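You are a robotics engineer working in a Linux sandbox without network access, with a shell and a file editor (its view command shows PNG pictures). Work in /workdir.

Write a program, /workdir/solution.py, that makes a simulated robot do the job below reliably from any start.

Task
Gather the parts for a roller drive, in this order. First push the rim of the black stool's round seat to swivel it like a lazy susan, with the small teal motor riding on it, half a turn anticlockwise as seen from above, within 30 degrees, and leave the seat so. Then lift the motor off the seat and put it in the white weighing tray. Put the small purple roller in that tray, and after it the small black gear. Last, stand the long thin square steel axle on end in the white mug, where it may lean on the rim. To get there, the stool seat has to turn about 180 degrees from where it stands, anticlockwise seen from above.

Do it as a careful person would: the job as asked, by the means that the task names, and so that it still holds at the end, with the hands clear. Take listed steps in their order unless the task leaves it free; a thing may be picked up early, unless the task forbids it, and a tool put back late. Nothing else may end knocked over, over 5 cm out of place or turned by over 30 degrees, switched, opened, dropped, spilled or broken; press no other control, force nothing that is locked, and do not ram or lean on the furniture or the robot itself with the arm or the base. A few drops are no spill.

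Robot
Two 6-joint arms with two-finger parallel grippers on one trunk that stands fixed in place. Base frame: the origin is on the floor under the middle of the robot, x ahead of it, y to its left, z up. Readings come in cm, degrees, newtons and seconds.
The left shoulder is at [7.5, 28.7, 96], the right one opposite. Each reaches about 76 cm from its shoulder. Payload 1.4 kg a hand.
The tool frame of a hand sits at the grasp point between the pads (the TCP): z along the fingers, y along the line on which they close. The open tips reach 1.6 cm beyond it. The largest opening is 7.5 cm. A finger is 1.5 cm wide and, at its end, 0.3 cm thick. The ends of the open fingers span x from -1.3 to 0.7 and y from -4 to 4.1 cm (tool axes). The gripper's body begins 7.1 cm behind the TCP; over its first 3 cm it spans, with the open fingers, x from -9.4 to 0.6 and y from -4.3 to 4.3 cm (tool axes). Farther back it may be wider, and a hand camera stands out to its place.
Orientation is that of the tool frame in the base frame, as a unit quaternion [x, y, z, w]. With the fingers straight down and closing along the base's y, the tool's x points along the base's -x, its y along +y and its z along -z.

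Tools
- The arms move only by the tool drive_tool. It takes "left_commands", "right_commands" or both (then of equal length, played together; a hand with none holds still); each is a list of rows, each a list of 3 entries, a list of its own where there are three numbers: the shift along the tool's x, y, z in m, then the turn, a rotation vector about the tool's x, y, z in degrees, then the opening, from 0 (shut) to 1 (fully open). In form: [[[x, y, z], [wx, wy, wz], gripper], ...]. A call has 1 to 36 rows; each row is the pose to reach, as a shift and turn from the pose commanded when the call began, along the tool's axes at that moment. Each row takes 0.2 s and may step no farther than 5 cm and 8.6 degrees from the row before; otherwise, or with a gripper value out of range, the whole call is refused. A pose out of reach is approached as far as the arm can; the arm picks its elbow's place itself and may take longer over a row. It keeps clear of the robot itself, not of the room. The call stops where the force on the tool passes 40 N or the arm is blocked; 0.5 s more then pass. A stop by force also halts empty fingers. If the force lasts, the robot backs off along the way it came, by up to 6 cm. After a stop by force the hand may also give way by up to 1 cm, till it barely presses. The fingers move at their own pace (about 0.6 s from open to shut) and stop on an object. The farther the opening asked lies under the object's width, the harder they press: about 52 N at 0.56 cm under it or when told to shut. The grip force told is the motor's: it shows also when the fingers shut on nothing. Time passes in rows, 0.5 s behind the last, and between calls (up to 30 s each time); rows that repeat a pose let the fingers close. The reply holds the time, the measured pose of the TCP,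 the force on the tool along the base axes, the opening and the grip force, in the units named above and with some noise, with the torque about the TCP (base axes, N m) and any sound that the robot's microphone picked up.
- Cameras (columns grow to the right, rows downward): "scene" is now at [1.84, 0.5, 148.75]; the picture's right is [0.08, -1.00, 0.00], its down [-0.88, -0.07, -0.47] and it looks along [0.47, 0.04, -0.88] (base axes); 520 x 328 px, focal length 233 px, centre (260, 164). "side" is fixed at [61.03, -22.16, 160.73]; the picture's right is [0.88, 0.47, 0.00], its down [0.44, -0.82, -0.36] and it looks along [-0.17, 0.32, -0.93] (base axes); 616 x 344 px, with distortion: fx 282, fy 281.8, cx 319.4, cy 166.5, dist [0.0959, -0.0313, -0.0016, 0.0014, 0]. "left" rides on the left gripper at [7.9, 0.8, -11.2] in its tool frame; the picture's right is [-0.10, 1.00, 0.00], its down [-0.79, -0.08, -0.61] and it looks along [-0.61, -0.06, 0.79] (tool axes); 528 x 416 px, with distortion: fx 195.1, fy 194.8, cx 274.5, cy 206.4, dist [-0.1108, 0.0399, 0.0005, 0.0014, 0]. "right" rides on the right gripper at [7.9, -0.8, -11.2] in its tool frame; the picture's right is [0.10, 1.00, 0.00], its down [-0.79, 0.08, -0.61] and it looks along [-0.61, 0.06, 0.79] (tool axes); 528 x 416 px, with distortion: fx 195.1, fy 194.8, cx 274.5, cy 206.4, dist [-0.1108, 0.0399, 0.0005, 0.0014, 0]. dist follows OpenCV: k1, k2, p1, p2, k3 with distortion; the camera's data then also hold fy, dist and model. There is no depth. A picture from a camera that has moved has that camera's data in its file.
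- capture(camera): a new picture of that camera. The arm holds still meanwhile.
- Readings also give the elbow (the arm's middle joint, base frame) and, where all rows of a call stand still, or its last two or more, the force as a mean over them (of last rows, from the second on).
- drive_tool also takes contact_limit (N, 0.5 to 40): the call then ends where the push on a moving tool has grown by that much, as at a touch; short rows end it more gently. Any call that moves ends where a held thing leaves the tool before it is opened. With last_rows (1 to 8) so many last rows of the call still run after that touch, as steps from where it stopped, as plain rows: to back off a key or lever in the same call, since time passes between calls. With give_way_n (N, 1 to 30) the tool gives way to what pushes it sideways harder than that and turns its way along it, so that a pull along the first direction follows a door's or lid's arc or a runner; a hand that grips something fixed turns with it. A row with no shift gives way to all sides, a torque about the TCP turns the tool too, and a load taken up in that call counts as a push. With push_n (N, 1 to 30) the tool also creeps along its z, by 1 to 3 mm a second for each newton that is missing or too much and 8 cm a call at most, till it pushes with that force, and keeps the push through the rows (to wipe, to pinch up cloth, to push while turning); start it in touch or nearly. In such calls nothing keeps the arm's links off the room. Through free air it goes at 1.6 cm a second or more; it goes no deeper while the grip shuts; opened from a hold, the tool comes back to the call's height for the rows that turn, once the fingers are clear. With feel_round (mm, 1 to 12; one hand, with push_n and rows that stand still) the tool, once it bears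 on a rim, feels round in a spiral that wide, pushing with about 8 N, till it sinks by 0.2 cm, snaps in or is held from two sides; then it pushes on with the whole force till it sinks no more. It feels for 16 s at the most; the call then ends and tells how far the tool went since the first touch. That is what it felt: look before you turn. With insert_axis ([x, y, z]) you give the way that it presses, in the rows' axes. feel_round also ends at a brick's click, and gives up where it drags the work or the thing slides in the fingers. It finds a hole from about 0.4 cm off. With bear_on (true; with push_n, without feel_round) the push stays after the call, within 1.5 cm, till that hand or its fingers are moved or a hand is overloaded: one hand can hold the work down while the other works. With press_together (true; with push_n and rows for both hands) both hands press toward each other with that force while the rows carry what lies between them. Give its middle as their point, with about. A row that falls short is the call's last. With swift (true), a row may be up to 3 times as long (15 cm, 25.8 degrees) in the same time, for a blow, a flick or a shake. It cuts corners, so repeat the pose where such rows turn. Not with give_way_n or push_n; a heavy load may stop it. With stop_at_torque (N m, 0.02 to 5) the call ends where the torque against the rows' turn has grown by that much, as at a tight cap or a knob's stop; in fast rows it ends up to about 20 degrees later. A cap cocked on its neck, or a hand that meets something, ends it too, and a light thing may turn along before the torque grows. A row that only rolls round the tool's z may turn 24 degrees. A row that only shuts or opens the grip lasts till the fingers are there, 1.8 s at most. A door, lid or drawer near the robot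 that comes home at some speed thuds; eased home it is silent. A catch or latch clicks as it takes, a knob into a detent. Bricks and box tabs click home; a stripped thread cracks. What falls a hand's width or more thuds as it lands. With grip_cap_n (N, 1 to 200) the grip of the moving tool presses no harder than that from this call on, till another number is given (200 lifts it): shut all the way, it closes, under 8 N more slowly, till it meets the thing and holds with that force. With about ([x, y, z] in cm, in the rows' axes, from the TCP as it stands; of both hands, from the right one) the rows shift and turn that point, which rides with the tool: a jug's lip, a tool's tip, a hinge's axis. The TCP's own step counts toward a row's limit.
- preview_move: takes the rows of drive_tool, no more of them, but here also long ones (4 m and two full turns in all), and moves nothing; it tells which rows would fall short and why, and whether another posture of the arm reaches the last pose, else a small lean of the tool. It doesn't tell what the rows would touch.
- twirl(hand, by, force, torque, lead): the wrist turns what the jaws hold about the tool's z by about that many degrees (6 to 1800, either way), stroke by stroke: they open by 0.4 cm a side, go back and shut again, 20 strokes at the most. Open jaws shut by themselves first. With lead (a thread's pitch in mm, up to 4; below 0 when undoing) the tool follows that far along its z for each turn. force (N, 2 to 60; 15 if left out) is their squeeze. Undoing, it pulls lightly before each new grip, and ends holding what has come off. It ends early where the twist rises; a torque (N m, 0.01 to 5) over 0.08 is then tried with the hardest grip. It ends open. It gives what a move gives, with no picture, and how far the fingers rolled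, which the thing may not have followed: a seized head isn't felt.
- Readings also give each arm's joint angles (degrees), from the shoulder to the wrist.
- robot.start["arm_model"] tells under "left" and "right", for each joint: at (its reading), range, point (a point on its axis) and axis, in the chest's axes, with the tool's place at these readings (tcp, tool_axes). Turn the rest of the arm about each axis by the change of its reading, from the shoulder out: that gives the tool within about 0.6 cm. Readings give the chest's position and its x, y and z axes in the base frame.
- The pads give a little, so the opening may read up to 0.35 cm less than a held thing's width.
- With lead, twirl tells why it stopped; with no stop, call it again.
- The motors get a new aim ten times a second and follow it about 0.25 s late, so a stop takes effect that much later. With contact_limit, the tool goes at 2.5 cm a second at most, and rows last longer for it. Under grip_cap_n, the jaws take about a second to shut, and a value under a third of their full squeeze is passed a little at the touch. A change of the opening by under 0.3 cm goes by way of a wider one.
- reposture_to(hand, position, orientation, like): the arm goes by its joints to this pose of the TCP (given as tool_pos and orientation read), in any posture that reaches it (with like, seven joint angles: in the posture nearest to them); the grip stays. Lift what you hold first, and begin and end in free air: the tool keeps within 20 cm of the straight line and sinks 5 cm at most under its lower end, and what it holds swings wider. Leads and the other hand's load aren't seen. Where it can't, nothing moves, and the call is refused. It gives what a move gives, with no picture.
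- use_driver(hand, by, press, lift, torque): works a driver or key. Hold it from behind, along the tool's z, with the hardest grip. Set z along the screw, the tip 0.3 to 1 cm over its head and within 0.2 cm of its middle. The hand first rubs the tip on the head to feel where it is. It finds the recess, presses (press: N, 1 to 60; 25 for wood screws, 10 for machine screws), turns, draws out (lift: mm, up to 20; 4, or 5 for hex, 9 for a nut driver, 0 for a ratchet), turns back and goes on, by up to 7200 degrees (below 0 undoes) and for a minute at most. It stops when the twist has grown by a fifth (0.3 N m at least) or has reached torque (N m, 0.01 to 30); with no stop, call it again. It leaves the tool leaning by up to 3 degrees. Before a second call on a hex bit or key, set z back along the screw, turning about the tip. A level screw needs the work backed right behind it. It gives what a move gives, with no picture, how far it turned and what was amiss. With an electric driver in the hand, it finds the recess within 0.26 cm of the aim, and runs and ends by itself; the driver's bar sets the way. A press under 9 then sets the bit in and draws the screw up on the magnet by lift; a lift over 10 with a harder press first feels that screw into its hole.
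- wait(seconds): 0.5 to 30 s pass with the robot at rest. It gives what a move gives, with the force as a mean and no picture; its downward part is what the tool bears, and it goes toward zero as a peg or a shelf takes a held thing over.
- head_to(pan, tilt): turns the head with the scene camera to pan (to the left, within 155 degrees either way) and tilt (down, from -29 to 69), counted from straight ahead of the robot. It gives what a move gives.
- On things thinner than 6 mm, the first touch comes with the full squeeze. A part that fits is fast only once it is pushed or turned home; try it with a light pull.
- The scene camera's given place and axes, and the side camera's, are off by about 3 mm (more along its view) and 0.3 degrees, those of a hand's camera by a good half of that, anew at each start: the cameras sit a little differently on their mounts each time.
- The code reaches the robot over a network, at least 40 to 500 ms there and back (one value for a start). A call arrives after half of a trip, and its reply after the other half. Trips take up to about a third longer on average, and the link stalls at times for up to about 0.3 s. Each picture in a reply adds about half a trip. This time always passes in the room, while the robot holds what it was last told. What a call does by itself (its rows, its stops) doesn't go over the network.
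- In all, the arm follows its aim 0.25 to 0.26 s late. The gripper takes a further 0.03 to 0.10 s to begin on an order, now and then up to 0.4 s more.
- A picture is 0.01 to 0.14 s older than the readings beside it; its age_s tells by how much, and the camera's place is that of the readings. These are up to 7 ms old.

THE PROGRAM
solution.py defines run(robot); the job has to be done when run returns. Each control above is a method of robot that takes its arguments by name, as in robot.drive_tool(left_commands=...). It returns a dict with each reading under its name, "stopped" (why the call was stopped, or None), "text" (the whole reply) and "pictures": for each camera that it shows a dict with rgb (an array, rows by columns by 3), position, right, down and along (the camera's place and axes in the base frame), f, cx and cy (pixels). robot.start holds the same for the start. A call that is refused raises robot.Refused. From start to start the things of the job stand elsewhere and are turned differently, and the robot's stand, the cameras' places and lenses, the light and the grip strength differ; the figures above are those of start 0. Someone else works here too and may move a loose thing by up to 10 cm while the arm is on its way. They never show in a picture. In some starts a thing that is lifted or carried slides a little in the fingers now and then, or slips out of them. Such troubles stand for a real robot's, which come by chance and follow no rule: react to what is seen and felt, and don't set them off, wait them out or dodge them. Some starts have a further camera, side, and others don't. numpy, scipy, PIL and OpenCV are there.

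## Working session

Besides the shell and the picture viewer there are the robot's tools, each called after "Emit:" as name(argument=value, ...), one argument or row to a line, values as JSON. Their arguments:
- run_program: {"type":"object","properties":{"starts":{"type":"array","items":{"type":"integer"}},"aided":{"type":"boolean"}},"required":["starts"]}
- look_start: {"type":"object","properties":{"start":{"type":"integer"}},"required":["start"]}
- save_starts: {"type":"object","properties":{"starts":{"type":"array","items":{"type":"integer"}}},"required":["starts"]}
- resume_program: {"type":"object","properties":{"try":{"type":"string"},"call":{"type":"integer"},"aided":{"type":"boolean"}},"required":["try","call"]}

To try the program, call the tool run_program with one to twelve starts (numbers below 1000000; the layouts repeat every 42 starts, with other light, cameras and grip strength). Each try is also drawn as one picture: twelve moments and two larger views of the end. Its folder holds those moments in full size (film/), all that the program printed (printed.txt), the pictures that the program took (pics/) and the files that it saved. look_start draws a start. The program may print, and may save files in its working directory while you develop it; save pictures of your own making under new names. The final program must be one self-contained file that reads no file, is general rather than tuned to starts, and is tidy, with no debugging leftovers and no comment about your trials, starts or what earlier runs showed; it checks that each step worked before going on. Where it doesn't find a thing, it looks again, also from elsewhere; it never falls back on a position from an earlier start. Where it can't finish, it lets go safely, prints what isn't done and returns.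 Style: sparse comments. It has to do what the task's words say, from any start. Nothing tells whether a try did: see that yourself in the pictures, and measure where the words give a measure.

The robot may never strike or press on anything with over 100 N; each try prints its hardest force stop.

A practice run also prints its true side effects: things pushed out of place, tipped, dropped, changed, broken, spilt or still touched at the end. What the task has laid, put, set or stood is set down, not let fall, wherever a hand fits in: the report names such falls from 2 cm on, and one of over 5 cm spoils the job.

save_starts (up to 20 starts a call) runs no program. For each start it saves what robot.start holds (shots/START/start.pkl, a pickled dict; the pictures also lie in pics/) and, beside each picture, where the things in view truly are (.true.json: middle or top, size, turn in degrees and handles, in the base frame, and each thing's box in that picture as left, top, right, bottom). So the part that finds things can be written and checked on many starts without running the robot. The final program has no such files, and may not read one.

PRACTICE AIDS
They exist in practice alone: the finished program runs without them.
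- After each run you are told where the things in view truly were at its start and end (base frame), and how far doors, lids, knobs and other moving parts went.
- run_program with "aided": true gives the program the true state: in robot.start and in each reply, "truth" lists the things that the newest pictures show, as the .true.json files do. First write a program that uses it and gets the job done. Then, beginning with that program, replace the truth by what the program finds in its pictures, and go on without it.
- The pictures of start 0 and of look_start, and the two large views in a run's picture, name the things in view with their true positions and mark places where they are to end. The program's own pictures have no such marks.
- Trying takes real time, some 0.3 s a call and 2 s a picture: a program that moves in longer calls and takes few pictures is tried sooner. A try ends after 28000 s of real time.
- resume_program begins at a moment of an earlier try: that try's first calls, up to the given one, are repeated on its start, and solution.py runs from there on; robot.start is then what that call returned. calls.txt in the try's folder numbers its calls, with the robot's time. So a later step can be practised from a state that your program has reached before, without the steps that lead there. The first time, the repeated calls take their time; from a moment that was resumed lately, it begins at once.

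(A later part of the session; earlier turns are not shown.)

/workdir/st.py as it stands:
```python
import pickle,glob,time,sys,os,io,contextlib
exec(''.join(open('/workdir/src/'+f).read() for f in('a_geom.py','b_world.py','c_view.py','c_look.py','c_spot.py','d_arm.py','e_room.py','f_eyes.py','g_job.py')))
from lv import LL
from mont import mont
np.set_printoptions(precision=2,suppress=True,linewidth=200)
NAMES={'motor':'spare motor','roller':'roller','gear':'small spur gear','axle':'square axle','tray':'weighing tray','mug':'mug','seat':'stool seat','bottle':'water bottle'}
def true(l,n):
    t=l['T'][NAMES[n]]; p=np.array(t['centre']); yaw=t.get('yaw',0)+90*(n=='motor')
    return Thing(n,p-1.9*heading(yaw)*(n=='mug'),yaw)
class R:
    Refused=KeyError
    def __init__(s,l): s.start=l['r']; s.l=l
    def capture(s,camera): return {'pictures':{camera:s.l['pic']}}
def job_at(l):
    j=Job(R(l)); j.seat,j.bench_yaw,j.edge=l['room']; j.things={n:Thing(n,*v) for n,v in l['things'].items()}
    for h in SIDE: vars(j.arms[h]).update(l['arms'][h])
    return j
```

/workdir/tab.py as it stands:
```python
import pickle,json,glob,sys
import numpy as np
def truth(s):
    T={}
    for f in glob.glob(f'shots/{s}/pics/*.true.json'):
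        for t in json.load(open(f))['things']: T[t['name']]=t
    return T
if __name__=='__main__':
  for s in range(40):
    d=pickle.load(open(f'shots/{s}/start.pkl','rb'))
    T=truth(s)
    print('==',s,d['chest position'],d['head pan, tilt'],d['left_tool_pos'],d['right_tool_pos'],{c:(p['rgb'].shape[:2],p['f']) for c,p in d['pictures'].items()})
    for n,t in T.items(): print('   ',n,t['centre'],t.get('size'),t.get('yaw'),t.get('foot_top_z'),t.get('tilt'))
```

```bash
cd /workdir && cat src/c_view.py src/c_look.py src/c_spot.py
```

```text
# Pictures. Each cue is a field of complex numbers whose angle tells the direction across an edge or a line.
DARKER, BLUER, EDGE, BRIGHT_LINE, DARK_LINE = range(5)


def blur(image, sigma):
    return cv2.GaussianBlur(image, (0, 0), sigma) if sigma else image


def slope(image):
    dy, dx = np.gradient(image)
    return dx + 1j * dy


def saturate(field, power, floor=2.0):
    """Scales a field to about one on clear edges and to little in the grain."""
    energy = (np.abs(field) ** (2 / power)).astype(np.float32)
    return field / (1.8 * blur(energy, 1.5) + floor * np.median(energy) + 1e-3) ** (power / 2)


def aligned(old, new, mask):
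    """The old picture, moved by the little that the camera has drifted."""
    greys = [rgb.mean(2).astype(np.uint8) for rgb in (old, new)]
    corners = cv2.goodFeaturesToTrack(greys[0], 150, 0.01, 8, mask=mask)
    if corners is None or len(corners) < 10:
        return old
    drift, _ = cv2.estimateAffine2D(corners, cv2.calcOpticalFlowPyrLK(*greys, corners, None)[0], ransacReprojThreshold=0.7)
    return old if drift is None else cv2.warpAffine(old, drift, mask.shape[::-1], flags=cv2.INTER_CUBIC, borderMode=cv2.BORDER_REPLICATE)


class View:
    """A picture with its camera, the parts of it that the robot hides, and its cues."""

    def __init__(self, picture):
        self.rgb = np.asarray(picture["rgb"], np.float32)
        self.pos = np.array(picture["position"], float)
        self.axes = np.array([picture["right"], picture["down"], picture["along"]], float).T
        self.focal = np.array([picture["f"], picture.get("fy") or picture["f"]])
        self.middle = np.array([picture["cx"], picture["cy"]]) - 0.5
        self.dist = np.zeros(5) if picture.get("dist") is None else np.array(picture["dist"], float)
        self.open = np.ones(self.rgb.shape[:2], np.uint8)
        self.fields = {}

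    def project(self, p):
        """Pixels as column + i row."""
        x, y, z = np.moveaxis(((p - self.pos) @ self.axes).astype(np.float32), -1, 0)
        z = np.maximum(z, 0.25 * np.hypot(x, y) + 1e-6)
        x, y = x / z, y / z
        if self.dist.any():
            k1, k2, p1, p2, k3 = self.dist.tolist()
            r2 = x * x + y * y
            k = 1 + r2 * (k1 + r2 * (k2 + r2 * k3)) + 2 * (p1 * y + p2 * x)
            x, y = x * k + p2 * r2, y * k + p1 * r2
        (fx, fy), (cx, cy) = self.focal.tolist(), self.middle.tolist()
        return cx + fx * x + 1j * (cy + fy * y)

    def hull(self, p):
        pixels, mask = self.project(p).ravel(), np.zeros_like(self.open)
        return cv2.fillConvexPoly(mask, cv2.convexHull(np.c_[pixels.real, pixels.imag].round().astype(np.int32)), 1)

    def hide(self, centres, radii, as_one=False):
        ahead = (centres - self.pos) @ self.axes[:, 2] > radii
        centres, radii = centres[ahead], radii[ahead]
        across = unit(np.cross(centres - self.pos, self.axes[:, 1]))
        frames = np.stack([across, unit(np.cross(centres - self.pos, across))], 1)
        rims = centres[:, None] + radii[:, None, None] * (ring(1, 12)[:, :2] @ frames)
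        for rim in [rims] if as_one and rims.size else rims:
            self.open &= 1 - self.hull(rim)

    def but(self, **changes):
        view = copy.copy(self)
        vars(view).update(changes, fields={})
        return view

    def within(self, p):
        return self.but(open=self.open & self.hull(p))

    def without(self, p):
        p = p[(p - self.pos) @ self.axes[:, 2] > 0.3]
        return self.but(open=self.open & (1 - self.hull(p))) if len(p) else self

    def news(self, before):
        """A view that is dark where this one differs from an earlier one by more than light and shade."""
        old, new = hinge(aligned(before.rgb, self.rgb, self.open & before.open)) + 5, self.rgb + 5
        light = cv2.medianBlur(np.clip(128 * new / old + 0.5, 0, 255).astype(np.uint8), 17) / np.float32(128)
        change = norm(blur(new - old * light, 0.7))
        grey = 200 / (1 + (change / (8 + 3 * np.median(change))) ** 2)
        return self.but(rgb=np.dstack([grey] * 3).astype(np.float32), open=self.open & before.open)

    @staticmethod
    def sample(image, pixels):
        pixels = np.atleast_2d(pixels)
        return cv2.remap(image, pixels.real.astype(np.float32), pixels.imag.astype(np.float32), cv2.INTER_LINEAR)

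    def colours(self, p):
        return self.sample(self.rgb, self.project(p)).reshape(p.shape)

    def shows(self, p):
        return self.sample(self.open, self.project(p)).reshape(p.shape[:-1]) > 0

    def cue(self, kind):
        grey = blur(self.rgb.mean(2), 0.8)
        red, _, blue = np.moveaxis(blur(self.rgb, 1.1), 2, 0)
        tint = 200 * (blue - red) / (blue + red + 100)
        if kind == DARKER:
            return saturate(slope(grey), 1)
        if kind == BLUER:
            return saturate(-slope(tint), 1)
        if kind == EDGE:
            return saturate(slope(grey) ** 2 + slope(2 * tint) ** 2, 2)
        dx, dy = slope(slope(grey).real), slope(slope(grey).imag)
        bend, sign = dx + 1j * dy, 1 if kind == DARK_LINE else -1
        return saturate(sign * bend, 1) * np.clip(sign * (dx.real + dy.imag) / (np.abs(bend) + 1e-6), 0, 1)

    def field(self, kind, sigma):
        if (kind, sigma) not in self.fields:
            if sigma:
                gain = np.hypot(1, sigma / 1.4)
                field = blur(self.field(kind, 0), sigma) * np.float32([gain, gain, 1])
            else:
                cue = self.cue(kind) * self.open
                field = np.dstack([cue.real, cue.imag, self.open]).astype(np.float32)
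            self.fields[kind, sigma] = field
        return self.fields[kind, sigma]


def ring(radius, count=20, z=0.0):
    return at_height(radius * heading(np.arange(count) * 360 / count), z)


def oblong(x0, x1, width, z=0.0):
    return np.array([[x0, -width / 2, z], [x1, -width / 2, z], [x1, width / 2, z], [x0, width / 2, z]])


def pieces(start, end, left, right, spacing):
    """An edge between two faces, cut into short pieces: middle, direction and the faces' normals."""
    count = max(1, int(round(norm(end - start) / spacing)))
    step = (end - start) / count
    return [(start + (k + 0.5) * step, step, left, right) for k in range(count)]


def loop(corners, spacing, normal=UP):
    """The border of a patch, seen whenever the patch faces the camera."""
    return [piece for a, b in zip(corners, np.roll(corners, -1, 0)) for piece in pieces(a, b, normal, 0 * UP, spacing)]


def prism(corners, low, high, spacing):
    """The edges of an upright prism, seen where they lie on its silhouette."""
    after = np.roll(corners, -1, 0)
    sides = unit(np.cross(after - corners, UP))
    edges = []
    for a, b, side, next_side in zip(corners, after, sides, np.roll(sides, -1, 0)):
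        edges += pieces(a + high * UP, b + high * UP, UP, side, spacing)
        edges += pieces(a + low * UP, b + low * UP, side, -UP, spacing)
        edges += pieces(b + low * UP, b + high * UP, side, next_side, spacing)
    return edges


class Outline:
    """How a thing looks: groups of edge pieces, each with the weights of the cues expected along it."""

    def __init__(self, *groups):
        self.groups = [(np.array(edges).transpose(1, 0, 2), cues) for edges, cues in groups]
        self.radius = max(norm(edges[0]).max() for edges, _ in self.groups)

    def score(self, view, pos, axes, sigma=0.0):
        """Near one for a clear match and near nought for none, for each of the poses."""
        to_base = np.swapaxes(axes, -1, -2)
        eye = (view.pos - pos)[:, None] @ axes
        total = length = 0.0
        for (points, steps, left, right), cues in self.groups:
            side = (eye[:, 0] @ left.T > (points * left).sum(1)) * np.float32(1) - (eye[:, 0] @ right.T > (points * right).sum(1))
            seen = side.any(0)
            a, b = (view.project(pos[:, None] + (points + k * steps)[seen] @ to_base) for k in (-0.5, 0.5))
            outward = 1j * (b - a) * side[:, seen]
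            size = np.minimum(np.abs(outward), 40)
            outward /= np.abs(outward) + 1e-6
            for kind, weight in cues.items():
                found = view.sample(view.field(kind, sigma), (a + b) / 2) if seen.any() else np.zeros(a.shape + (3,))
                across = outward if kind in (DARKER, BLUER) else outward ** 2
                total += weight * (size * (found[..., 0] * across.real + found[..., 1] * across.imag)).sum(1)
                length += abs(weight) * (size * (0.25 + 0.75 * found[..., 2])).sum(1)
        return total / (length + 1e-6)


def climb(score, pos, axes, moves, sigmas, tries=40, keep=4):
    """Improves several poses by ever smaller random moves (rows of shift and turn, each about a pixel). Best first."""
    rng = np.random.default_rng(0)
    for k, sigma in enumerate(sigmas):
        size = 1.2 * sigma if sigma else 0.12 * (len(sigmas) - k + 1)
        twist = rng.normal(size=(len(pos), tries, len(moves))) * rng.uniform(0.2, 1.3, (tries, 1)) * size @ moves
        twist[:, 0] = 0
        new_pos = (pos[:, None] + twist[..., :3]).reshape(-1, 3)
        new_axes = turn(twist[..., 3:].reshape(-1, 3)) @ np.repeat(axes, tries, 0)
        scores = score(new_pos, new_axes, sigma)
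        best = scores.reshape(-1, tries).argmax(1) + tries * np.arange(len(pos))
        best = best[np.argsort(-scores[best])][:max(keep, int(0.85 * len(best)))]
        pos, axes = new_pos[best], new_axes[best]
    return scores[best], pos, axes


def peaks(scores, spots, apart, count):
    found = []
    while len(found) < count and scores.max() > -np.inf:
        found.append(np.argmax(scores))
        scores = np.where(norm(spots - spots[found[-1]]) < apart, -np.inf, scores)
    return found


def sweep(view, outline, spots, yaws=(0.0,), count=16):
    """The best matches of an upright outline near any of the spots, as (score, position, yaw)."""
    spots = spots[view.shows(spots)]
    if not len(spots):
        return []
    scores = np.array([np.concatenate([outline.score(view, part, rot(2, yaw), 1.2)
                                       for part in np.array_split(spots, len(spots) // 2000 + 1)]) for yaw in yaws])
    starts = peaks(scores.max(0), spots, 1.5, count)
    pixel = norm(spots[starts[0]] - view.pos) / view.focal[0]
    moves = pixel * np.array([[1, 0, 0, 0, 0, 0], [0, 1, 0, 0, 0, 0], [0, 0, 0, 0, 0, 70 / outline.radius * (len(yaws) > 1)]])
    scores, pos, axes = climb(lambda *pose: outline.score(view, *pose), spots[starts],
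                              rot(2, np.asarray(yaws)[scores.argmax(0)[starts]]), moves, [1.2, 1.2, 0.6, 0.6, 0, 0, 0], keep=count)
    return list(zip(scores, pos, bearing(axes[..., 0])))


def match_close(view, outline, pos, axes, tcp, leeway, free_yaw):
    """Score of a thing seen from a hand, and the shift and skew of the hand that explain where it shows."""
    def error(seen_pos, seen_axes):
        skew = axes @ np.swapaxes(seen_axes, -1, -2)
        return pos - tcp - (skew @ (seen_pos - tcp)[..., None])[..., 0], skew

    def score(seen_pos, seen_axes, sigma):
        shift, skew = error(seen_pos, seen_axes)
        doubt = norm(shift / leeway) ** 2 + norm(rotvec(skew) / [3 * leeway[2], 3 * leeway[2], 3 + free_yaw]) ** 2
        return outline.score(view, seen_pos, seen_axes, sigma) - doubt / 120

    far, sight = norm(pos - view.pos), unit(pos - view.pos)
    pixel = far / view.focal[0]
    across = unit(np.cross(view.axes[:, 1], sight))
    frame = np.array([across, np.cross(sight, across), sight])
    span = max(3.6, 0.16 * far)
    steps = np.arange(-span, span + pixel, 3 * pixel)
    spots = pos + np.transpose(combos(steps, steps, [-1.5, 0, 1.5])) @ frame
    turned = rot(2, np.unique([-free_yaw, 0, free_yaw])) @ axes
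    scores = np.array([score(spots, a, 2.4) for a in turned])
    starts = peaks(scores.max(0), spots, 7 * pixel, 12)
    moves = np.zeros((6, 6))
    moves[:3, :3] = frame * pixel * np.array([[1], [1], [far / outline.radius]])
    moves[3:, 3:] = np.eye(3) * min(70 * pixel / outline.radius, 1.5)
    _, seen_pos, seen_axes = climb(score, spots[starts], turned[scores.argmax(0)[starts]], moves,
                                   [2.4] * 4 + [1.2] * 6 + [0.6] * 4 + [0] * 4, tries=60, keep=3)
    return (outline.score(view, seen_pos[:1], seen_axes[:1])[0], *error(seen_pos[0], seen_axes[0]))


def block(size, spacing):
    return prism(oblong(-size[0] / 2, size[0] / 2, size[1]), -size[2] / 2, size[2] / 2, spacing)


def girdle(corners, spacing):
    """A level line round a prism, seen on the sides that face the camera."""
    return [piece for a, b in zip(corners, np.roll(corners, -1, 0)) for piece in pieces(a, b, np.cross(b - a, UP), 0 * UP, spacing)]


def stripe(x0, x1):
    return pieces(heading(0.0) * x0, heading(0.0) * x1, UP, 0 * UP, 0.7)


def handle_edges():
    angles = np.radians(np.linspace(-90, 90, 9))
    bow = np.c_[4.2 + 3.0 * np.cos(angles), 0 * angles, 0.3 + 3.1 * np.sin(angles)]
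    return [piece for a, b in zip(bow, bow[1:]) for piece in pieces(a, b, unit([0.6, 0, 1]), 0 * UP, 2)]


MOTOR_EDGES = ([piece for piece in prism(oblong(-3.1, 2.3, 3.57), -1.64, 1.58, 0.8) if piece[0][0] < 2.29]
               + [piece for piece in prism(oblong(2.3, 3.1, 3.88), -1.65, 1.65, 0.8) if piece[0][0] > 2.31])
AXLE_TOP = loop(oblong(-AXLE_LENGTH / 2, AXLE_LENGTH / 2, 0.64, 0.32), 0.8)
OUTLINES = {
    "seat": Outline((prism(ring(SEAT_RADIUS, 40), -1.0, 2.3, 3), {DARKER: 1})),
    "bench": Outline((loop(oblong(0, 1, 110), 2)[-55:], {DARKER: -1}), (loop(oblong(0, 1, 110, -BENCH_THICK), 2)[-55:], {EDGE: 0.6})),
    "far tray": Outline((block(TRAY, 1.5), {EDGE: 0.5, BLUER: 0.5}), (loop(oblong(-6.13, 6.13, 9.26, 2.25), 1.2), {BRIGHT_LINE: 1.3})),
    "motor": Outline((MOTOR_EDGES, {EDGE: 0.8, BLUER: 0.2}),
                     (loop(oblong(-3.1, 2.3, 3.57, 1.58), 0.8), {EDGE: 0.3, BLUER: 0.2}),
                     (loop(oblong(2.3, 3.1, 3.88, 1.65), 0.8), {DARKER: -0.5}),
                     (loop(oblong(-1.27, 0.55, 2.69, 1.58), 0.6), {DARKER: -1.5})),
    "roller": Outline((prism(ring(1.16, 16), -0.87, 0.87, 0.7), {DARKER: 1})),
    "gear": Outline((prism(ring(1.96), -0.56, 0.56, 0.7), {DARKER: 1})),
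    "axle": Outline((AXLE_TOP, {BLUER: 1}), ([piece for piece in AXLE_TOP if piece[1][1]], {BLUER: 2}),
                    ([piece for piece in block([AXLE_LENGTH, 0.64, 0.64], 0.8) if piece[1][1]], {DARKER: 3})),
    "axle end": Outline((stripe(0.5, 10), {DARK_LINE: 1}), (stripe(10, 19.5), {DARK_LINE: 0.3}), (stripe(-3.5, -1), {DARK_LINE: -1.5}),
                        (loop(oblong(0, 10, 1.3), 0.7), {BLUER: 0.4}), (loop(oblong(0, 10, 0.6), 0.7)[-1:], {DARKER: 6})),
    "tray": Outline((block(TRAY, 1.2), {EDGE: 0.6, BLUER: 0.4}),
                    (loop(oblong(-6.13, 6.13, 9.26, 2.25), 1.2), {BRIGHT_LINE: 0.8}),
                    (loop(oblong(-6.0, 6.0, 9.0, 2.25), 1.2), {DARKER: 0.5}),
                    (girdle(oblong(-6.25, 6.25, 9.5, -2.0), 1.2), {DARK_LINE: 0.5})),
    "mug": Outline((prism(ring(RADIUS["mug"]), -4.75, 4.75, 2.4), {EDGE: 0.5}), (loop(ring(3.4, z=4.75), 2), {DARKER: 1}),
                   (loop(ring(3.75, z=4.75), 2), {BRIGHT_LINE: 1})),
    "handle": Outline((handle_edges(), {BRIGHT_LINE: 1})),
}


def grid(xs, ys, z=0.0):
    return np.stack(np.broadcast_arrays(np.asarray(xs)[:, None], np.asarray(ys), z), -1)


def disc(centre, radius, step):
    steps = np.arange(-radius, radius + step, step)
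    spots = grid(steps, steps).reshape(-1, 3)
    return centre + spots[norm(spots) <= radius]


def best_of(options, least):
    score, thing = max(options, key=lambda option: option[0], default=(0, None))
    return thing if score > least else None


def tone(view, inside, around):
    """Brightness and purpleness of some points against those around."""
    red, green, blue = view.colours(inside).mean(0) / (np.percentile(view.colours(around), 70, axis=0) + 1)
    return (red + green + blue) / 3, (red + blue) / 2 - green


def pale(view, spots, radius):
    """The spots whose near side is mostly about as bright as the bench."""
    spots = spots[view.shows(spots)]
    if not len(spots):
        return spots
    near = spots + radius * unit((view.pos - spots) * [1, 1, 0]) - 1.5 * UP
    grey = view.colours(near[:, None] + ring(radius, 10)).mean(-1)
    return spots[np.mean(grey > 0.55 * np.percentile(grey, 65), 1) > 0.65]


def spot_seat(view):
    spots = grid(np.arange(10, 85, 1.2), np.arange(-70, 70, 1.2), SEAT_Z - 3.2).reshape(-1, 3)
    return next((pos for score, pos, _ in sweep(view, OUTLINES["seat"], spots) if score > 0.48), None)


def spot_bench(view, seat):
    """Direction of the bench and distance of its front edge, which runs somewhere near the seat."""
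    def score(yaw, beyond, sigma):
        return OUTLINES["bench"].score(view, at_height(seat, BENCH_Z) + beyond[:, None] * heading(yaw), rot(2, yaw), sigma)

    yaws, beyonds = combos(np.arange(-80, 80, 1), np.arange(-12, 25, 0.7))
    i = np.argmax(score(yaws, beyonds, 1.2))
    yaws, beyonds = combos(yaws[i] + np.arange(-1.5, 1.6, 0.15), beyonds[i] + np.arange(-1.5, 1.6, 0.1))
    scores = score(yaws, beyonds, 0)
    i = np.argmax(scores)
    return (yaws[i], seat @ heading(yaws[i]) + beyonds[i]) if scores[i] > 0.5 else None


def spot_tray(view, spots):
    for score, pos, yaw in sweep(view, OUTLINES["far tray"], pale(view, spots, 3.0), np.arange(0, 180, 10))[:1]:
        if score > 0.35:
            return Thing("tray", pos, yaw)


def spot_mug(view, spots):
    for score, pos, _ in sweep(view, OUTLINES["mug"], pale(view, spots, 2.5))[:1]:
        if score > 0.52:
            behind = bearing(pos - view.pos)
            yaws = behind + np.arange(40, 321, 2)
            scores = OUTLINES["handle"].score(view.without(pos + ring(4.4, z=4.75)), np.tile(pos, (len(yaws), 1)), rot(2, yaws))
            return Thing("mug", pos, yaws[np.argmax(scores)] if scores.max() > 0.27 else behind)


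def spot_motor(view, spots):
    for score, pos, yaw in sweep(view, OUTLINES["motor"], spots, np.arange(0, 360, 20))[:1]:
        if score > 0.42:
            return Thing("motor", pos, yaw)


def spot_wheel(view, spots, name):
    radius = RADIUS[name]
    options = []
    for score, pos, _ in sweep(view, OUTLINES[name], spots):
        bright, purple = tone(view, disc(pos, 0.85 * radius, 0.25), pos + ring(radius + 2))
        if (purple > 0.008 and purple + bright / 10 > 0.05) if name == "roller" else (purple < 0.02 and bright < 0.42):
            options.append((score, Thing(name, pos)))
    return best_of(options, 0.8)


def spot_axle(view, spots):
    spots = spots[norm(view.sample(view.field(DARK_LINE, 0), view.project(spots))[0, :, :2]) > 0.5]
    options = []
    for score, end, yaw in sweep(view, OUTLINES["axle end"], spots, np.arange(0, 360, 5), count=30):
        axle = Thing("axle", end + AXLE_LENGTH / 2 * heading(yaw), yaw)
        colours = view.colours(axle.place(grid(np.linspace(-9.5, 9.5, 30), [-2, -0.9, 0, 0.9, 2])))
        colours /= np.percentile(colours[:, ::4], 75, axis=(0, 1)) + 1
        grey = colours.mean(-1)
        broken, crowded = np.mean(grey[:, 2] > 0.9), np.mean(grey[:8, ::4] < 0.75)
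        tinted = np.mean(np.ptp(colours[:, 1:4], axis=-1).max(1) > 0.25)
        options.append((score - broken - 0.3 * crowded - 0.5 * tinted, axle))
    return best_of(options, 0.43)


def spot_bottle(view, spots):
    """A clear bottle on any of the spots, known by its small yellow cap and the green band of its label."""
    def seen(offsets):
        p = spots[:, None] + offsets
        return np.moveaxis(view.colours(p) / np.median(view.colours(spots), 0), -1, 0) * view.shows(p)

    def yellow(offsets):
        red, green, blue = seen(offsets + (HEIGHT["bottle"] / 2 - 0.6) * UP)
        return np.clip((np.minimum(red, 1.2 * green) - blue) / 0.7, 0, 1).mean(1)

    red, green, blue = seen(3.1 * heading(bearing(view.pos - spots))[:, None] + np.outer(np.arange(-9, 4, 0.5), UP))
    band = np.clip(green - np.maximum(red, blue), 0, 0.12)[:, 5:15].max(1)
    scores = yellow(disc(0 * UP, 1.5, 0.5)) - yellow(ring(2.8)) + 2 * band - np.median(np.abs(blue - 0.95), 1)
    return best_of([(scores.max(), Thing("bottle", spots[np.argmax(scores)]))], 0.72)


def spot_in_tray(view, tray, name, others):
    """A part in the tray by its colour, however it lies."""
    view = view.within(tray.place(oblong(-5.9, 5.9, 8.8, TRAY[2] / 2)))
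    for thing in others:
        view = view.without(thing.corners(0.1))
    if not view.open.any():
        return None
    red, green, blue = np.moveaxis(blur(view.rgb, 1) / np.percentile(view.rgb[view.open > 0], 65, axis=0), 2, 0)
    grey = (red + green + blue) / 3
    purple, teal = (red + blue) / 2 - green > 0.065 * (grey + 0.3), (green + blue) / 2 - red > 0.1 * (grey + 0.3)
    patch = {"motor": teal & ~purple, "roller": purple, "gear": (grey < 0.52) & ~purple & ~teal}[name]
    room, z = TRAY[:2] / 2 - GRIP_WIDTH[name] / 2, TRAY_FLOOR + (HEIGHT[name] - TRAY[2]) / 2
    spots = tray.place(grid(*(np.arange(-r, r, 0.3) for r in room), z).reshape(-1, 3))
    body = view.project(spots[:, None] + disc(0 * UP, GRIP_WIDTH[name] / 2, 0.25))
    fill = view.sample(((1.3 * patch - 0.3) * view.open).astype(np.float32), body).mean(1)
    print("    in tray", name, round(fill.max(), 2))  # DEBUG
    if fill.max() > 0.1:
        return (name == "motor" and spot_motor(view, spots)) or Thing(name, spots[fill > 0.9 * fill.max()].mean(0))


def pointing(way):
    z = unit(way)
    y = unit(np.cross(z, [1.0, 0, 0]))
    return np.stack([np.cross(y, z), y, z], -1)


def streak(news, start, way, reach):
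    """How clearly each stretch of a line shows as a new thin streak, from nought to one."""
    p = start[:, None] + reach[:, None] * way[:, None]
    aside = unit(np.cross(way, start - news.pos))[:, None] * (0.5 + 2 * norm(p - news.pos)[..., None] / news.focal[0])
    left, right, *middle = (news.colours(p + k * aside)[..., 0] for k in (-1, 1, -0.25, 0.25))
    return (np.minimum(left, right) - np.mean(middle, 0)) / 200 * news.shows(p)


def match_hanging(views, foot, top):
    """The scores in each view of a rod that is expected from foot to top, its foot and its way down."""
    def seen(news, feet, axes):
        along = streak(news, feet, axes[..., 2], np.arange(-3.75, 12, 0.5))
        return (along[:, 8:] @ np.linspace(1.5, 0.5, 24) - along[:, :8].sum(1)) / 24

    def score(feet, axes, _=0):
        doubt = norm((feet - foot) / 3) ** 2 + norm((feet + norm(top - foot) * axes[..., 2] - top) / [1.5, 1.5, 4]) ** 2
        return sum(seen(news, feet, axes) for news in views) - doubt / 20

    rng = np.random.default_rng(0)
    feet = foot + rng.normal(size=(12000, 3)) * [2.5, 2.5, 1.8]
    axes = pointing(top + rng.normal(size=feet.shape) * 1.3 - feet)
    starts = peaks(score(feet, axes), feet, 0.8, 20)
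    _, feet, axes = climb(score, feet[starts], axes[starts], np.diag([0.3, 0.3, 0.5, 1.5, 1.5, 0]), [1.2] * 6 + [0.6] * 3 + [0] * 3)
    return [seen(news, feet[:1], axes[:1])[0] for news in views], feet[0], -axes[0, :, 2]


def standing_score(news, mug):
    """How clearly a rod shows that sticks out of the mug."""
    spot, aside, lean = combos(np.arange(0, 360, 6), np.arange(-40, 41, 10), np.arange(2, 40, 2))
    start, way = mug.pos + HEIGHT["mug"] / 2 * UP + 3 * heading(spot), (rot(2, spot + aside) @ rot(1, lean))[..., 2]
    broadside = norm(np.cross(way, unit(start - news.pos))) > 0.35
    return (streak(news, start, way, np.arange(0, 8, 0.5)).mean(1) * broadside).max()


SPOTTERS = {"tray": spot_tray, "mug": spot_mug, "motor": spot_motor, "axle": spot_axle, "bottle": spot_bottle,
            "roller": lambda view, spots: spot_wheel(view, spots, "roller"),
            "gear": lambda view, spots: spot_wheel(view, spots, "gear")}


class Clutter:
    """What else is on the bench, as a solid: taken to be low beside the job's things and tall farther off."""

    def __init__(self, view, corner, yaw):
        self.corner, self.axes = corner, rot(2, yaw)
        self.spots = corner + grid(np.arange(56.0), np.arange(180.0)) @ self.axes.T
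        colours, shown = view.colours(self.spots), view.shows(self.spots)
        colours = colours / np.median(colours[shown], 0)
        odd = shown & ((colours.mean(-1) < 0.55) | (np.ptp(colours, axis=-1) > 0.2))
        self.heights, self.field = 30.0 * ndimage.binary_opening(odd, np.ones((2, 2))), None

    def leave_out(self, view, thing):
        itself = view.sample(view.hull(thing.corners(0.7)), view.project(self.spots))
        away = thing.distance(at_height(self.spots, thing.pos[2])) if thing.name != "bottle" else np.inf
        self.heights, self.field = np.minimum(self.heights * (1 - itself), CLUTTER_HEIGHT + hinge(away - 16)), None

    def __call__(self, p):
        if self.field is None:
            self.field = ndimage.distance_transform_edt(np.arange(40) >= self.heights[..., None]) - 0.7
        cells = (p - self.corner) @ self.axes
        within = np.clip(cells, 0, np.array(self.field.shape) - 1)
        return ndimage.map_coordinates(self.field, np.moveaxis(within, -1, 0), order=1) + norm(cells - within)
```

```bash
cd /workdir && grep -n "" runs/017_start96/out.txt | sed -n '/spot axle/,$p' | tail -n +1 | awk 'NR==1 || /axle|handover|hold|taken|Setback|standing|foot|STOP|CUT/' | cut -c1-230 | head -40; echo; sed -n '/pick axle/,$p' runs/017_start68/out.txt | cut -c1-230 | head -40; grep -h "^handover" runs/01[2-7]_*/out.txt | cut -c1-100 | sort | uniq | head -40
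```

```text
4:  spot axle [ 71.54 -25.19  74.3 ] err [-0.56 -0.19  0.  ] 1 pic 1 call 6 
100:  spot axle [ 71.87 -25.2   74.3 ] err [-0.23 -0.2   0.  ] 0 pic 42 call 207 
101:pick axle right cost 13.4 way [-89.99  29.88  -0.1   -1.53] q [ 5. 74. 40. 36. -2.  4.]
102:  close axle right 0.73 shift [0.04 0.02 0.47] skew [ 0.1 -1.6 -0.8]
103:  close axle right 0.72 shift [-0.27  0.01  0.11] skew [-0.1 -0.6 -0.1]
109:  gripped axle w 0.5 obj [72.2, -25.0, 74.3] tilt 0 in read tool [-4.59  0.29  3.08] held_at None call 230 pic 45
110:  lifted axle w 0.5 obj [67.3, -25.5, 75.9] tilt 6 in read tool [-0.86 -0.19  5.03] held_at [-3.93  0.    3.95] call 233 pic 46
111:handover [ 62.  -7.  85.  75. -19.   8.   1.  15.] 0.7131870061846124
112:  offer axle w 5.55 obj [59.4, -10.8, 82.2] tilt 16 in read tool [4.9  0.69 3.88] held_at None call 247 pic 47
113:  around axle w 5.53 obj [59.5, -11.1, 82.0] tilt 15 in read tool [ 5.44  2.38 -0.06] held_at None call 250 pic 48
114:  both hold w 0.0 obj [59.4, -11.0, 82.1] tilt 15 in read tool [ 5.08  1.18 -0.13] held_at None call 252 pic 49
115:Setback: the fingers missed the axle
116:handover [ 62.  -7.  85.  75. -19.   8.   1.  15.] 0.7131870061846124
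117:  offer axle w 5.45 obj [59.2, -10.7, 80.9] tilt 9 in read tool [5.45 2.12 3.91] held_at None call 262 pic 50
118:  around axle w 5.45 obj [59.2, -10.7, 80.9] tilt 9 in read tool [ 5.31  2.39 -1.53] held_at None call 264 pic 51
119:  both hold w 0.0 obj [59.2, -10.7, 80.9] tilt 9 in read tool [ 5.26  2.31 -1.55] held_at None call 266 pic 52
120:Setback: the fingers missed the axle
121:handover [ 62.  -7.  85.  75. -19.   8.   1.  15.] 0.7131870061846124
122:  offer axle w 5.47 obj [59.3, -10.7, 81.2] tilt 7 in read tool [5.31 1.91 3.97] held_at None call 280 pic 53
123:  around axle w 5.47 obj [59.5, -10.8, 81.0] tilt 7 in read tool [ 5.23  2.76 -2.95] held_at None call 284 pic 54
124:  both hold w 0.0 obj [59.4, -10.8, 81.0] tilt 7 in read tool [ 5.32  1.48 -2.98] held_at None call 286 pic 55
125:Setback: the fingers missed the axle
126:handover [ 62.  -7.  85.  75. -19.   8.   1.  15.] 0.7131870061846124
127:  offer axle w 5.53 obj [59.4, -10.6, 80.4] tilt 6 in read tool [5.4  2.73 4.11] held_at None call 296 pic 56
128:  around axle w 5.53 obj [59.4, -10.7, 80.4] tilt 7 in read tool [ 5.33  3.02 -2.91] held_at None call 298 pic 57
129:  both hold w 0.0 obj [59.4, -10.7, 80.4] tilt 7 in read tool [ 5.35  3.05 -2.94] held_at None call 300 pic 58
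130:Setback: the fingers missed the axle
131:handover [ 62.  -7.  85.  75. -19.   8.   1.  15.] 0.7131870061846124
132:  offer axle w 5.5 obj [59.3, -10.7, 80.2] tilt 7 in read tool [5.53 2.73 4.16] held_at None call 312 pic 59
133:  around axle w 5.5 obj [59.3, -10.7, 80.2] tilt 7 in read tool [ 5.43  2.78 -2.91] held_at None call 315 pic 60
134:  both hold w 0.0 obj [59.3, -10.7, 80.2] tilt 7 in read tool [ 5.44  2.82 -2.93] held_at None call 317 pic 61
135:Setback: the fingers missed the axle
136:handover [ 62.  -7.  85.  75. -19.   8.   1.  15.] 0.7131870061846124
137:  offer axle w 5.5 obj [59.3, -10.7, 80.1] tilt 7 in read tool [5.61 3.02 4.08] held_at None call 327 pic 62
138:  around axle w 5.5 obj [59.3, -10.7, 80.1] tilt 7 in read tool [ 5.47  3.29 -2.94] held_at None call 329 pic 63
139:  both hold w 0.0 obj [59.3, -10.7, 80.1] tilt 7 in read tool [ 5.46  3.27 -2.92] held_at None call 331 pic 64
140:Setback: the fingers missed the axle
141:handover [ 62.  -7.  85.  75. -19.   8.   1.  15.] 0.7131870061846124
142:  offer axle w 5.53 obj [59.2, -10.7, 80.3] tilt 8 in read tool [5.6 2.9 4. ] held_at None call 345 pic 65
143:  around axle w 5.53 obj [59.2, -10.7, 80.3] tilt 8 in read tool [ 5.41  3.15 -3.05] held_at None call 347 pic 66

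pick axle right cost 12.7 way [-180.     20.48    0.29   -1.5 ] q [10. 73. 41. 47. -3.  9.]
  close axle right 0.83 shift [-0.63 -0.93  0.17] skew [-0.1 -0.2 -2.8]
  close axle right 0.80 shift [-0.12 -0.    0.07] skew [ 0.  -0.2  0.1]
    lower 0.2 at [0.27 0.05 0.67] moved 0.40 droop [ 0.07 -0.1  -0.44] F [-9.0, -1.7, 3.8]
    lower 1.0 at [0.32 0.07 0.64] moved 0.03 droop [ 0.07 -0.1  -0.44] F [5.7, 1.6, 5.3]
  gripped axle w 0.51 obj [67.1, -19.9, 74.3] tilt 0 in read tool [-3.44 -0.51  3.27] held_at None call 188 pic 39
  lifted axle w 0.51 obj [65.2, -20.3, 78.2] tilt 3 in read tool [-3.55 -0.72  3.76] held_at [-4.29  0.    3.22] call 191 pic 40
handover [ 59.  -5.  84.  65. -16.  13.   1.  10.] 0.7662232684878597
  MOVED motor [0.4 1.5 0. ] -8.0 call 199
  MOVED roller [1.  1.7 0. ] -7.0 call 199
  MOVED gear [0.4 1.7 0. ] -7.0 call 199
  MOVED tray [0.6 1.4 0. ] -8.0 call 199
  offer axle w 5.47 obj [57.4, -9.1, 81.9] tilt 23 in read tool [4.78 0.55 5.02] held_at None call 199 pic 41
  around axle w 5.47 obj [57.4, -9.2, 81.9] tilt 23 in read tool [4.93 0.74 1.08] held_at None call 201 pic 42
  both hold w 0.53 obj [57.6, -9.2, 82.1] tilt 24 in read tool [4.84 1.18 1.1 ] held_at None call 203 pic 43
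  taken w 0.53 obj [57.4, -9.0, 81.5] tilt 26 in read tool [4.87 1.24 1.04] held_at [5.47 0.   0.96] call 206 pic 44
standing 6.1267769063038775e-06 [-12.  59.  70. -29.   8.  -1.] [-0. -0. -1.]
  face right [ 68.35  63.65 -84.79  29.95] 0.0
  close mug right 0.76 shift [ 1.27 -0.8  -1.47] skew [-2.8  4.8 -0.9]
  close mug right 0.76 shift [-0.04  0.09 -0.04] skew [ 0.4  0.8 -0.9]
  foot [0.79 0.61] [-0.7   0.52  9.81] [-0.08  0.08 -0.99]
    lower 0.2 at [-0.07 -0.07  1.88] moved 1.68 droop [ 0.02 -0.13  1.48] F [0.3, -0.2, 2.2]
    lower 1.0 at [-0.11 -0.09  1.  ] moved 0.88 droop [ 0.02 -0.13  1.48] F [-1.0, -0.1, 0.4]
    lower 1.8 at [-0.09 -0.08  0.22] moved 0.78 droop [ 0.02 -0.13  1.48] F [0.6, 0.0, 1.8]
    lower 2.6 at [-0.06 -0.09 -0.63] moved 0.85 droop [ 0.02 -0.13  1.48] F [0.2, -0.5, 1.6]
    lower 3.4 at [-0.09 -0.12 -1.59] moved 0.96 droop [ 0.02 -0.13  1.48] F [0.1, 0.8, 0.7]
    lower 4.2 at [-0.08 -0.1  -2.2 ] moved 0.61 droop [ 0.02 -0.13  1.48] F [-3.7, 1.3, 2.7]
    lower 5.0 at [ 0.09 -0.13 -2.18] moved -0.02 droop [ 0.02 -0.13  1.48] F [-3.4, 0.6, 2.3]
    lower 5.8 at [ 0.31 -0.15 -2.18] moved 0.00 droop [ 0.02 -0.13  1.48] F [-3.2, -0.4, 3.7]
  standing w 0.51 obj [76.1, 17.3, 84.8] tilt 94 in read tool [5.29 0.33 0.56] held_at [5.47 0.   0.96] call 230 pic 49
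  left standing w 7.5 obj [72.4, 16.8, 83.1] tilt 126 in read tool [ 6.17 -0.61  9.44] held_at None call 236 pic 50
  close mug right 0.76 shift [-0.11  0.29 -0.08] skew [-0.2 -0.  -0.2]
  standing 0.69 0.29
Done.
cpu 43 calls 242 pics 53
handover [ 58.  -7.  84.  69. -16.  12.   1.  15.] 0.7028571947303308
handover [ 58.  -8.  84.  68. -16.  12.   1.  15.] 0.7032611416460507
handover [ 58. -10.  84.  69. -16.  12.   1.  15.] 0.7012851262753027
handover [ 59.  -5.  84.  54. -16.  12.   1.  15.] 0.6984116348555404
handover [ 59.  -5.  84.  65. -16.  13.   1.  10.] 0.7662232684878597
handover [ 59.  -8.  84.  61. -16.  13.   1.  15.] 0.7037936380703294
handover [ 59. -14.  84.  60. -15.  13.   1.  15.] 0.705347817598916
handover [ 59. -16.  84.  59. -15.  16.   1.   0.] 1.272185322088748
handover [ 60.  -3.  84.  56. -15.  13.   1.  15.] 0.7042881925748784
handover [ 60.  -4.  84.  49. -16.  12.   1.  15.] 1.9820149709617314
handover [ 60.  -6.  84.  40. -16.  13.   1.   0.] 2.5709180593790064
handover [ 60.  -6.  84.  62. -16.  12.   1.  15.] 0.6987473366187428
handover [ 60.  -8.  84.  54. -15.  12.   1.  15.] 0.7058004024158533
handover [ 61.  -7.  86.  88. -25.  -7.   1.  15.] 0.7884988734882068
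handover [ 62.   1.  84.  71. -16.  12.   1.  12.] 0.7492315217739764
handover [ 62.  -1.  84.  70. -16.  11.   1.  14.] 0.9194714341736255
handover [ 62.  -3.  84.  74. -15.  12.   1.  15.] 0.7103341611988572
handover [ 62.  -4.  84.  72. -17.  10.   1.  15.] 0.7095445966353311
handover [ 62.  -5.  84.  71. -16.  12.   1.  15.] 0.7036818944717469
handover [ 62.  -5.  84.  74. -18.   9.   1.  10.] 0.7729086598809892
handover [ 62.  -7.  85.  75. -19.   8.   1.  15.] 0.7131870061846124
handover [ 62. -10.  84.  69. -17.  12.   1.  15.] 0.7069116636581546
```

```bash
cd /workdir && grep -H "around axle" runs/01*_*/out.txt | cut -c1-200 | head -60; cat t22.py | head -40
```

```text
runs/012_start0/out.txt:  around axle w 5.52 obj [55.9, -12.3, 82.6] tilt 16 in read tool [5.11 0.21 1.25] held_at None call 218 pic 42
runs/012_start1/out.txt:  around axle w 5.53 obj [58.4, -8.2, 81.8] tilt 22 in read tool [5.31 0.8  2.69] held_at None call 242 pic 43
runs/012_start13/out.txt:  around axle w 5.55 obj [56.8, -7.6, 82.5] tilt 19 in read tool [5.12 0.15 1.65] held_at None call 208 pic 43
runs/012_start13/out.txt:  around axle w 5.49 obj [77.5, 27.9, 83.2] tilt 80 in read tool [-33.09  14.82 -11.79] held_at None call 321 pic 73
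runs/012_start13/out.txt:  around axle w 5.52 obj [77.5, 27.9, 83.2] tilt 80 in read tool [-33.01  14.67 -12.  ] held_at None call 344 pic 76
runs/012_start13/out.txt:  around axle w 5.49 obj [77.5, 27.9, 83.2] tilt 80 in read tool [-33.07  14.62 -11.95] held_at None call 367 pic 79
runs/013_start44/out.txt:  around axle w 5.47 obj [61.0, -9.6, 82.7] tilt 18 in read tool [4.84 0.26 1.3 ] held_at None call 176 pic 41
runs/013_start45/out.txt:  around axle w 5.54 obj [57.5, -18.1, 83.2] tilt 25 in read tool [ 4.44 -0.25  1.49] held_at None call 212 pic 42
runs/013_start47/out.txt:  around axle w 5.49 obj [60.2, -5.7, 81.7] tilt 17 in read tool [5.28 1.25 1.34] held_at None call 201 pic 43
runs/013_start64/out.txt:  around axle w 5.54 obj [61.7, -3.4, 82.4] tilt 18 in read tool [4.07 0.47 2.  ] held_at None call 259 pic 54
runs/013_start65/out.txt:  around axle w 5.48 obj [61.5, -14.8, 82.2] tilt 19 in read tool [4.18 0.66 2.39] held_at None call 207 pic 42
runs/013_start67/out.txt:  around axle w 5.54 obj [56.2, -20.6, 82.7] tilt 22 in read tool [5.42 0.18 0.44] held_at None call 208 pic 42
runs/013_start79/out.txt:  around axle w 5.52 obj [57.3, -9.2, 81.1] tilt 24 in read tool [ 8.08  1.59 -0.39] held_at None call 213 pic 45
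runs/017_start106/out.txt:  around axle w 5.49 obj [60.9, -8.5, 82.5] tilt 18 in read tool [4.49 0.34 1.56] held_at None call 228 pic 47
runs/017_start119/out.txt:  around axle w 5.49 obj [57.4, -11.2, 82.1] tilt 17 in read tool [5.52 0.42 2.2 ] held_at None call 243 pic 52
runs/017_start48/out.txt:  around axle w 5.49 obj [57.9, -10.9, 82.2] tilt 23 in read tool [3.87 0.59 2.43] held_at None call 241 pic 44
runs/017_start60/out.txt:  around axle w 5.51 obj [56.1, -14.3, 82.3] tilt 20 in read tool [4.54 0.23 1.17] held_at None call 214 pic 42
runs/017_start61/out.txt:  around axle w 5.46 obj [56.9, -11.5, 81.0] tilt 23 in read tool [4.63 1.86 1.79] held_at None call 227 pic 47
runs/017_start62/out.txt:  around axle w 5.5 obj [61.5, -11.9, 83.0] tilt 25 in read tool [5.47 1.07 2.05] held_at None call 189 pic 41
runs/017_start63/out.txt:  around axle w 5.47 obj [56.2, -9.2, 82.5] tilt 19 in read tool [4.88 0.18 1.82] held_at None call 209 pic 42
runs/017_start66/out.txt:  around axle w 5.49 obj [57.0, -11.8, 82.4] tilt 24 in read tool [4.9  0.77 1.28] held_at None call 211 pic 44
runs/017_start68/out.txt:  around axle w 5.47 obj [57.4, -9.2, 81.9] tilt 23 in read tool [4.93 0.74 1.08] held_at None call 201 pic 42
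runs/017_start78/out.txt:  around axle w 5.5 obj [60.1, -10.9, 82.4] tilt 20 in read tool [6.31 0.06 1.69] held_at None call 225 pic 42
runs/017_start96/out.txt:  around axle w 5.53 obj [59.5, -11.1, 82.0] tilt 15 in read tool [ 5.44  2.38 -0.06] held_at None call 250 pic 48
runs/017_start96/out.txt:  around axle w 5.45 obj [59.2, -10.7, 80.9] tilt 9 in read tool [ 5.31  2.39 -1.53] held_at None call 264 pic 51
runs/017_start96/out.txt:  around axle w 5.47 obj [59.5, -10.8, 81.0] tilt 7 in read tool [ 5.23  2.76 -2.95] held_at None call 284 pic 54
runs/017_start96/out.txt:  around axle w 5.53 obj [59.4, -10.7, 80.4] tilt 7 in read tool [ 5.33  3.02 -2.91] held_at None call 298 pic 57
runs/017_start96/out.txt:  around axle w 5.5 obj [59.3, -10.7, 80.2] tilt 7 in read tool [ 5.43  2.78 -2.91] held_at None call 315 pic 60
runs/017_start96/out.txt:  around axle w 5.5 obj [59.3, -10.7, 80.1] tilt 7 in read tool [ 5.47  3.29 -2.94] held_at None call 329 pic 63
runs/017_start96/out.txt:  around axle w 5.53 obj [59.2, -10.7, 80.3] tilt 8 in read tool [ 5.41  3.15 -3.05] held_at None call 347 pic 66
runs/017_start96/out.txt:  around axle w 5.47 obj [59.3, -10.6, 80.1] tilt 7 in read tool [ 5.39  3.15 -2.97] held_at None call 363 pic 69
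from st import *
from tab import truth
def layout(s):
    d=pickle.load(open(f'shots/{s}/start.pkl','rb')); l={'T':truth(s),'r':d}
    j=Job(R(l)); j.seat=np.array(l['T']['stool seat']['centre']); j.bench_yaw=-45.*(j.seat[1]<-15); j.edge=j.seat@heading(j.bench_yaw)+EDGE0
    j.things={n:true(l,n) for n in NAMES if n not in('seat','bottle')}
    j.things['bottle']=Thing('bottle',at_height(j.seat+rot(2,j.bench_yaw)@[12,35,0],84.8))
    return j
L=LL('013_start54')[3]; EDGE0=L['room'][2]-L['room'][0][0]
def hold(j,h,name):
    a=j.arms[h]; a.held=name; a.held_at=np.array([0.5,0,1.5]) if name=='motor' else np.array([0.3,0,0.5 if name=='roller' else 0.9]); a.held_axes=rod_axes(180-TILT)
    j.readings[h+'_gripper_width']=GRIP_WIDTH[name]-0.15; j.things.pop(name)
TILT=35
def fill(j,h):
    out=[]
    for name in PARTS:
        hold(j,h,name); a=j.arms[h]
        with contextlib.redirect_stdout(io.StringIO()) as f: way,p,axes=j.tray_plan(h)
        c=p+axes@a.held_at; z=74.3+HEIGHT[name]/2
        j.things[name]=Thing(name,at_height(c,z),bearing(axes@a.held_axes[:,0])); a.held=None
        out.append(f"{float(f.getvalue().split()[4]):5.1f} f{c[2]-z:.1f} p{way[3]:.0f} r{way[5]:4.0f} e{a.solve(p,axes)[0][2]:.0f}")
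    return ' | '.join(out)
if __name__=='__main__':
  for s in map(int,sys.argv[1:]):
    for most in (0,4):
        j=layout(s); tr=j.things['tray']; h=min(SIDE,key=lambda h:norm((tr.pos-BASE[h])[:2]))
        shifts=disc(0*UP,most,0.5) if most else np.zeros((1,3)); walls=tr.place(np.array(loop(oblong(-6.25,6.25,9.5,-1.8),1))[:,0])
        room=gaps(j.loose('tray','motor'),walls+shifts[:,None],0).min(1)
        k=np.argmin(hinge(norm((tr.pos+shifts-BASE[h])[:,:2])-66)+gap_cost(room,3)+0.2*norm(shifts)); tr.pos+=shifts[k]
        print(s,most,shifts[k][:2],f"room {room[k]:.1f} d {norm((tr.pos-BASE[h])[:2]):.1f}",fill(j,h),flush=True)
```

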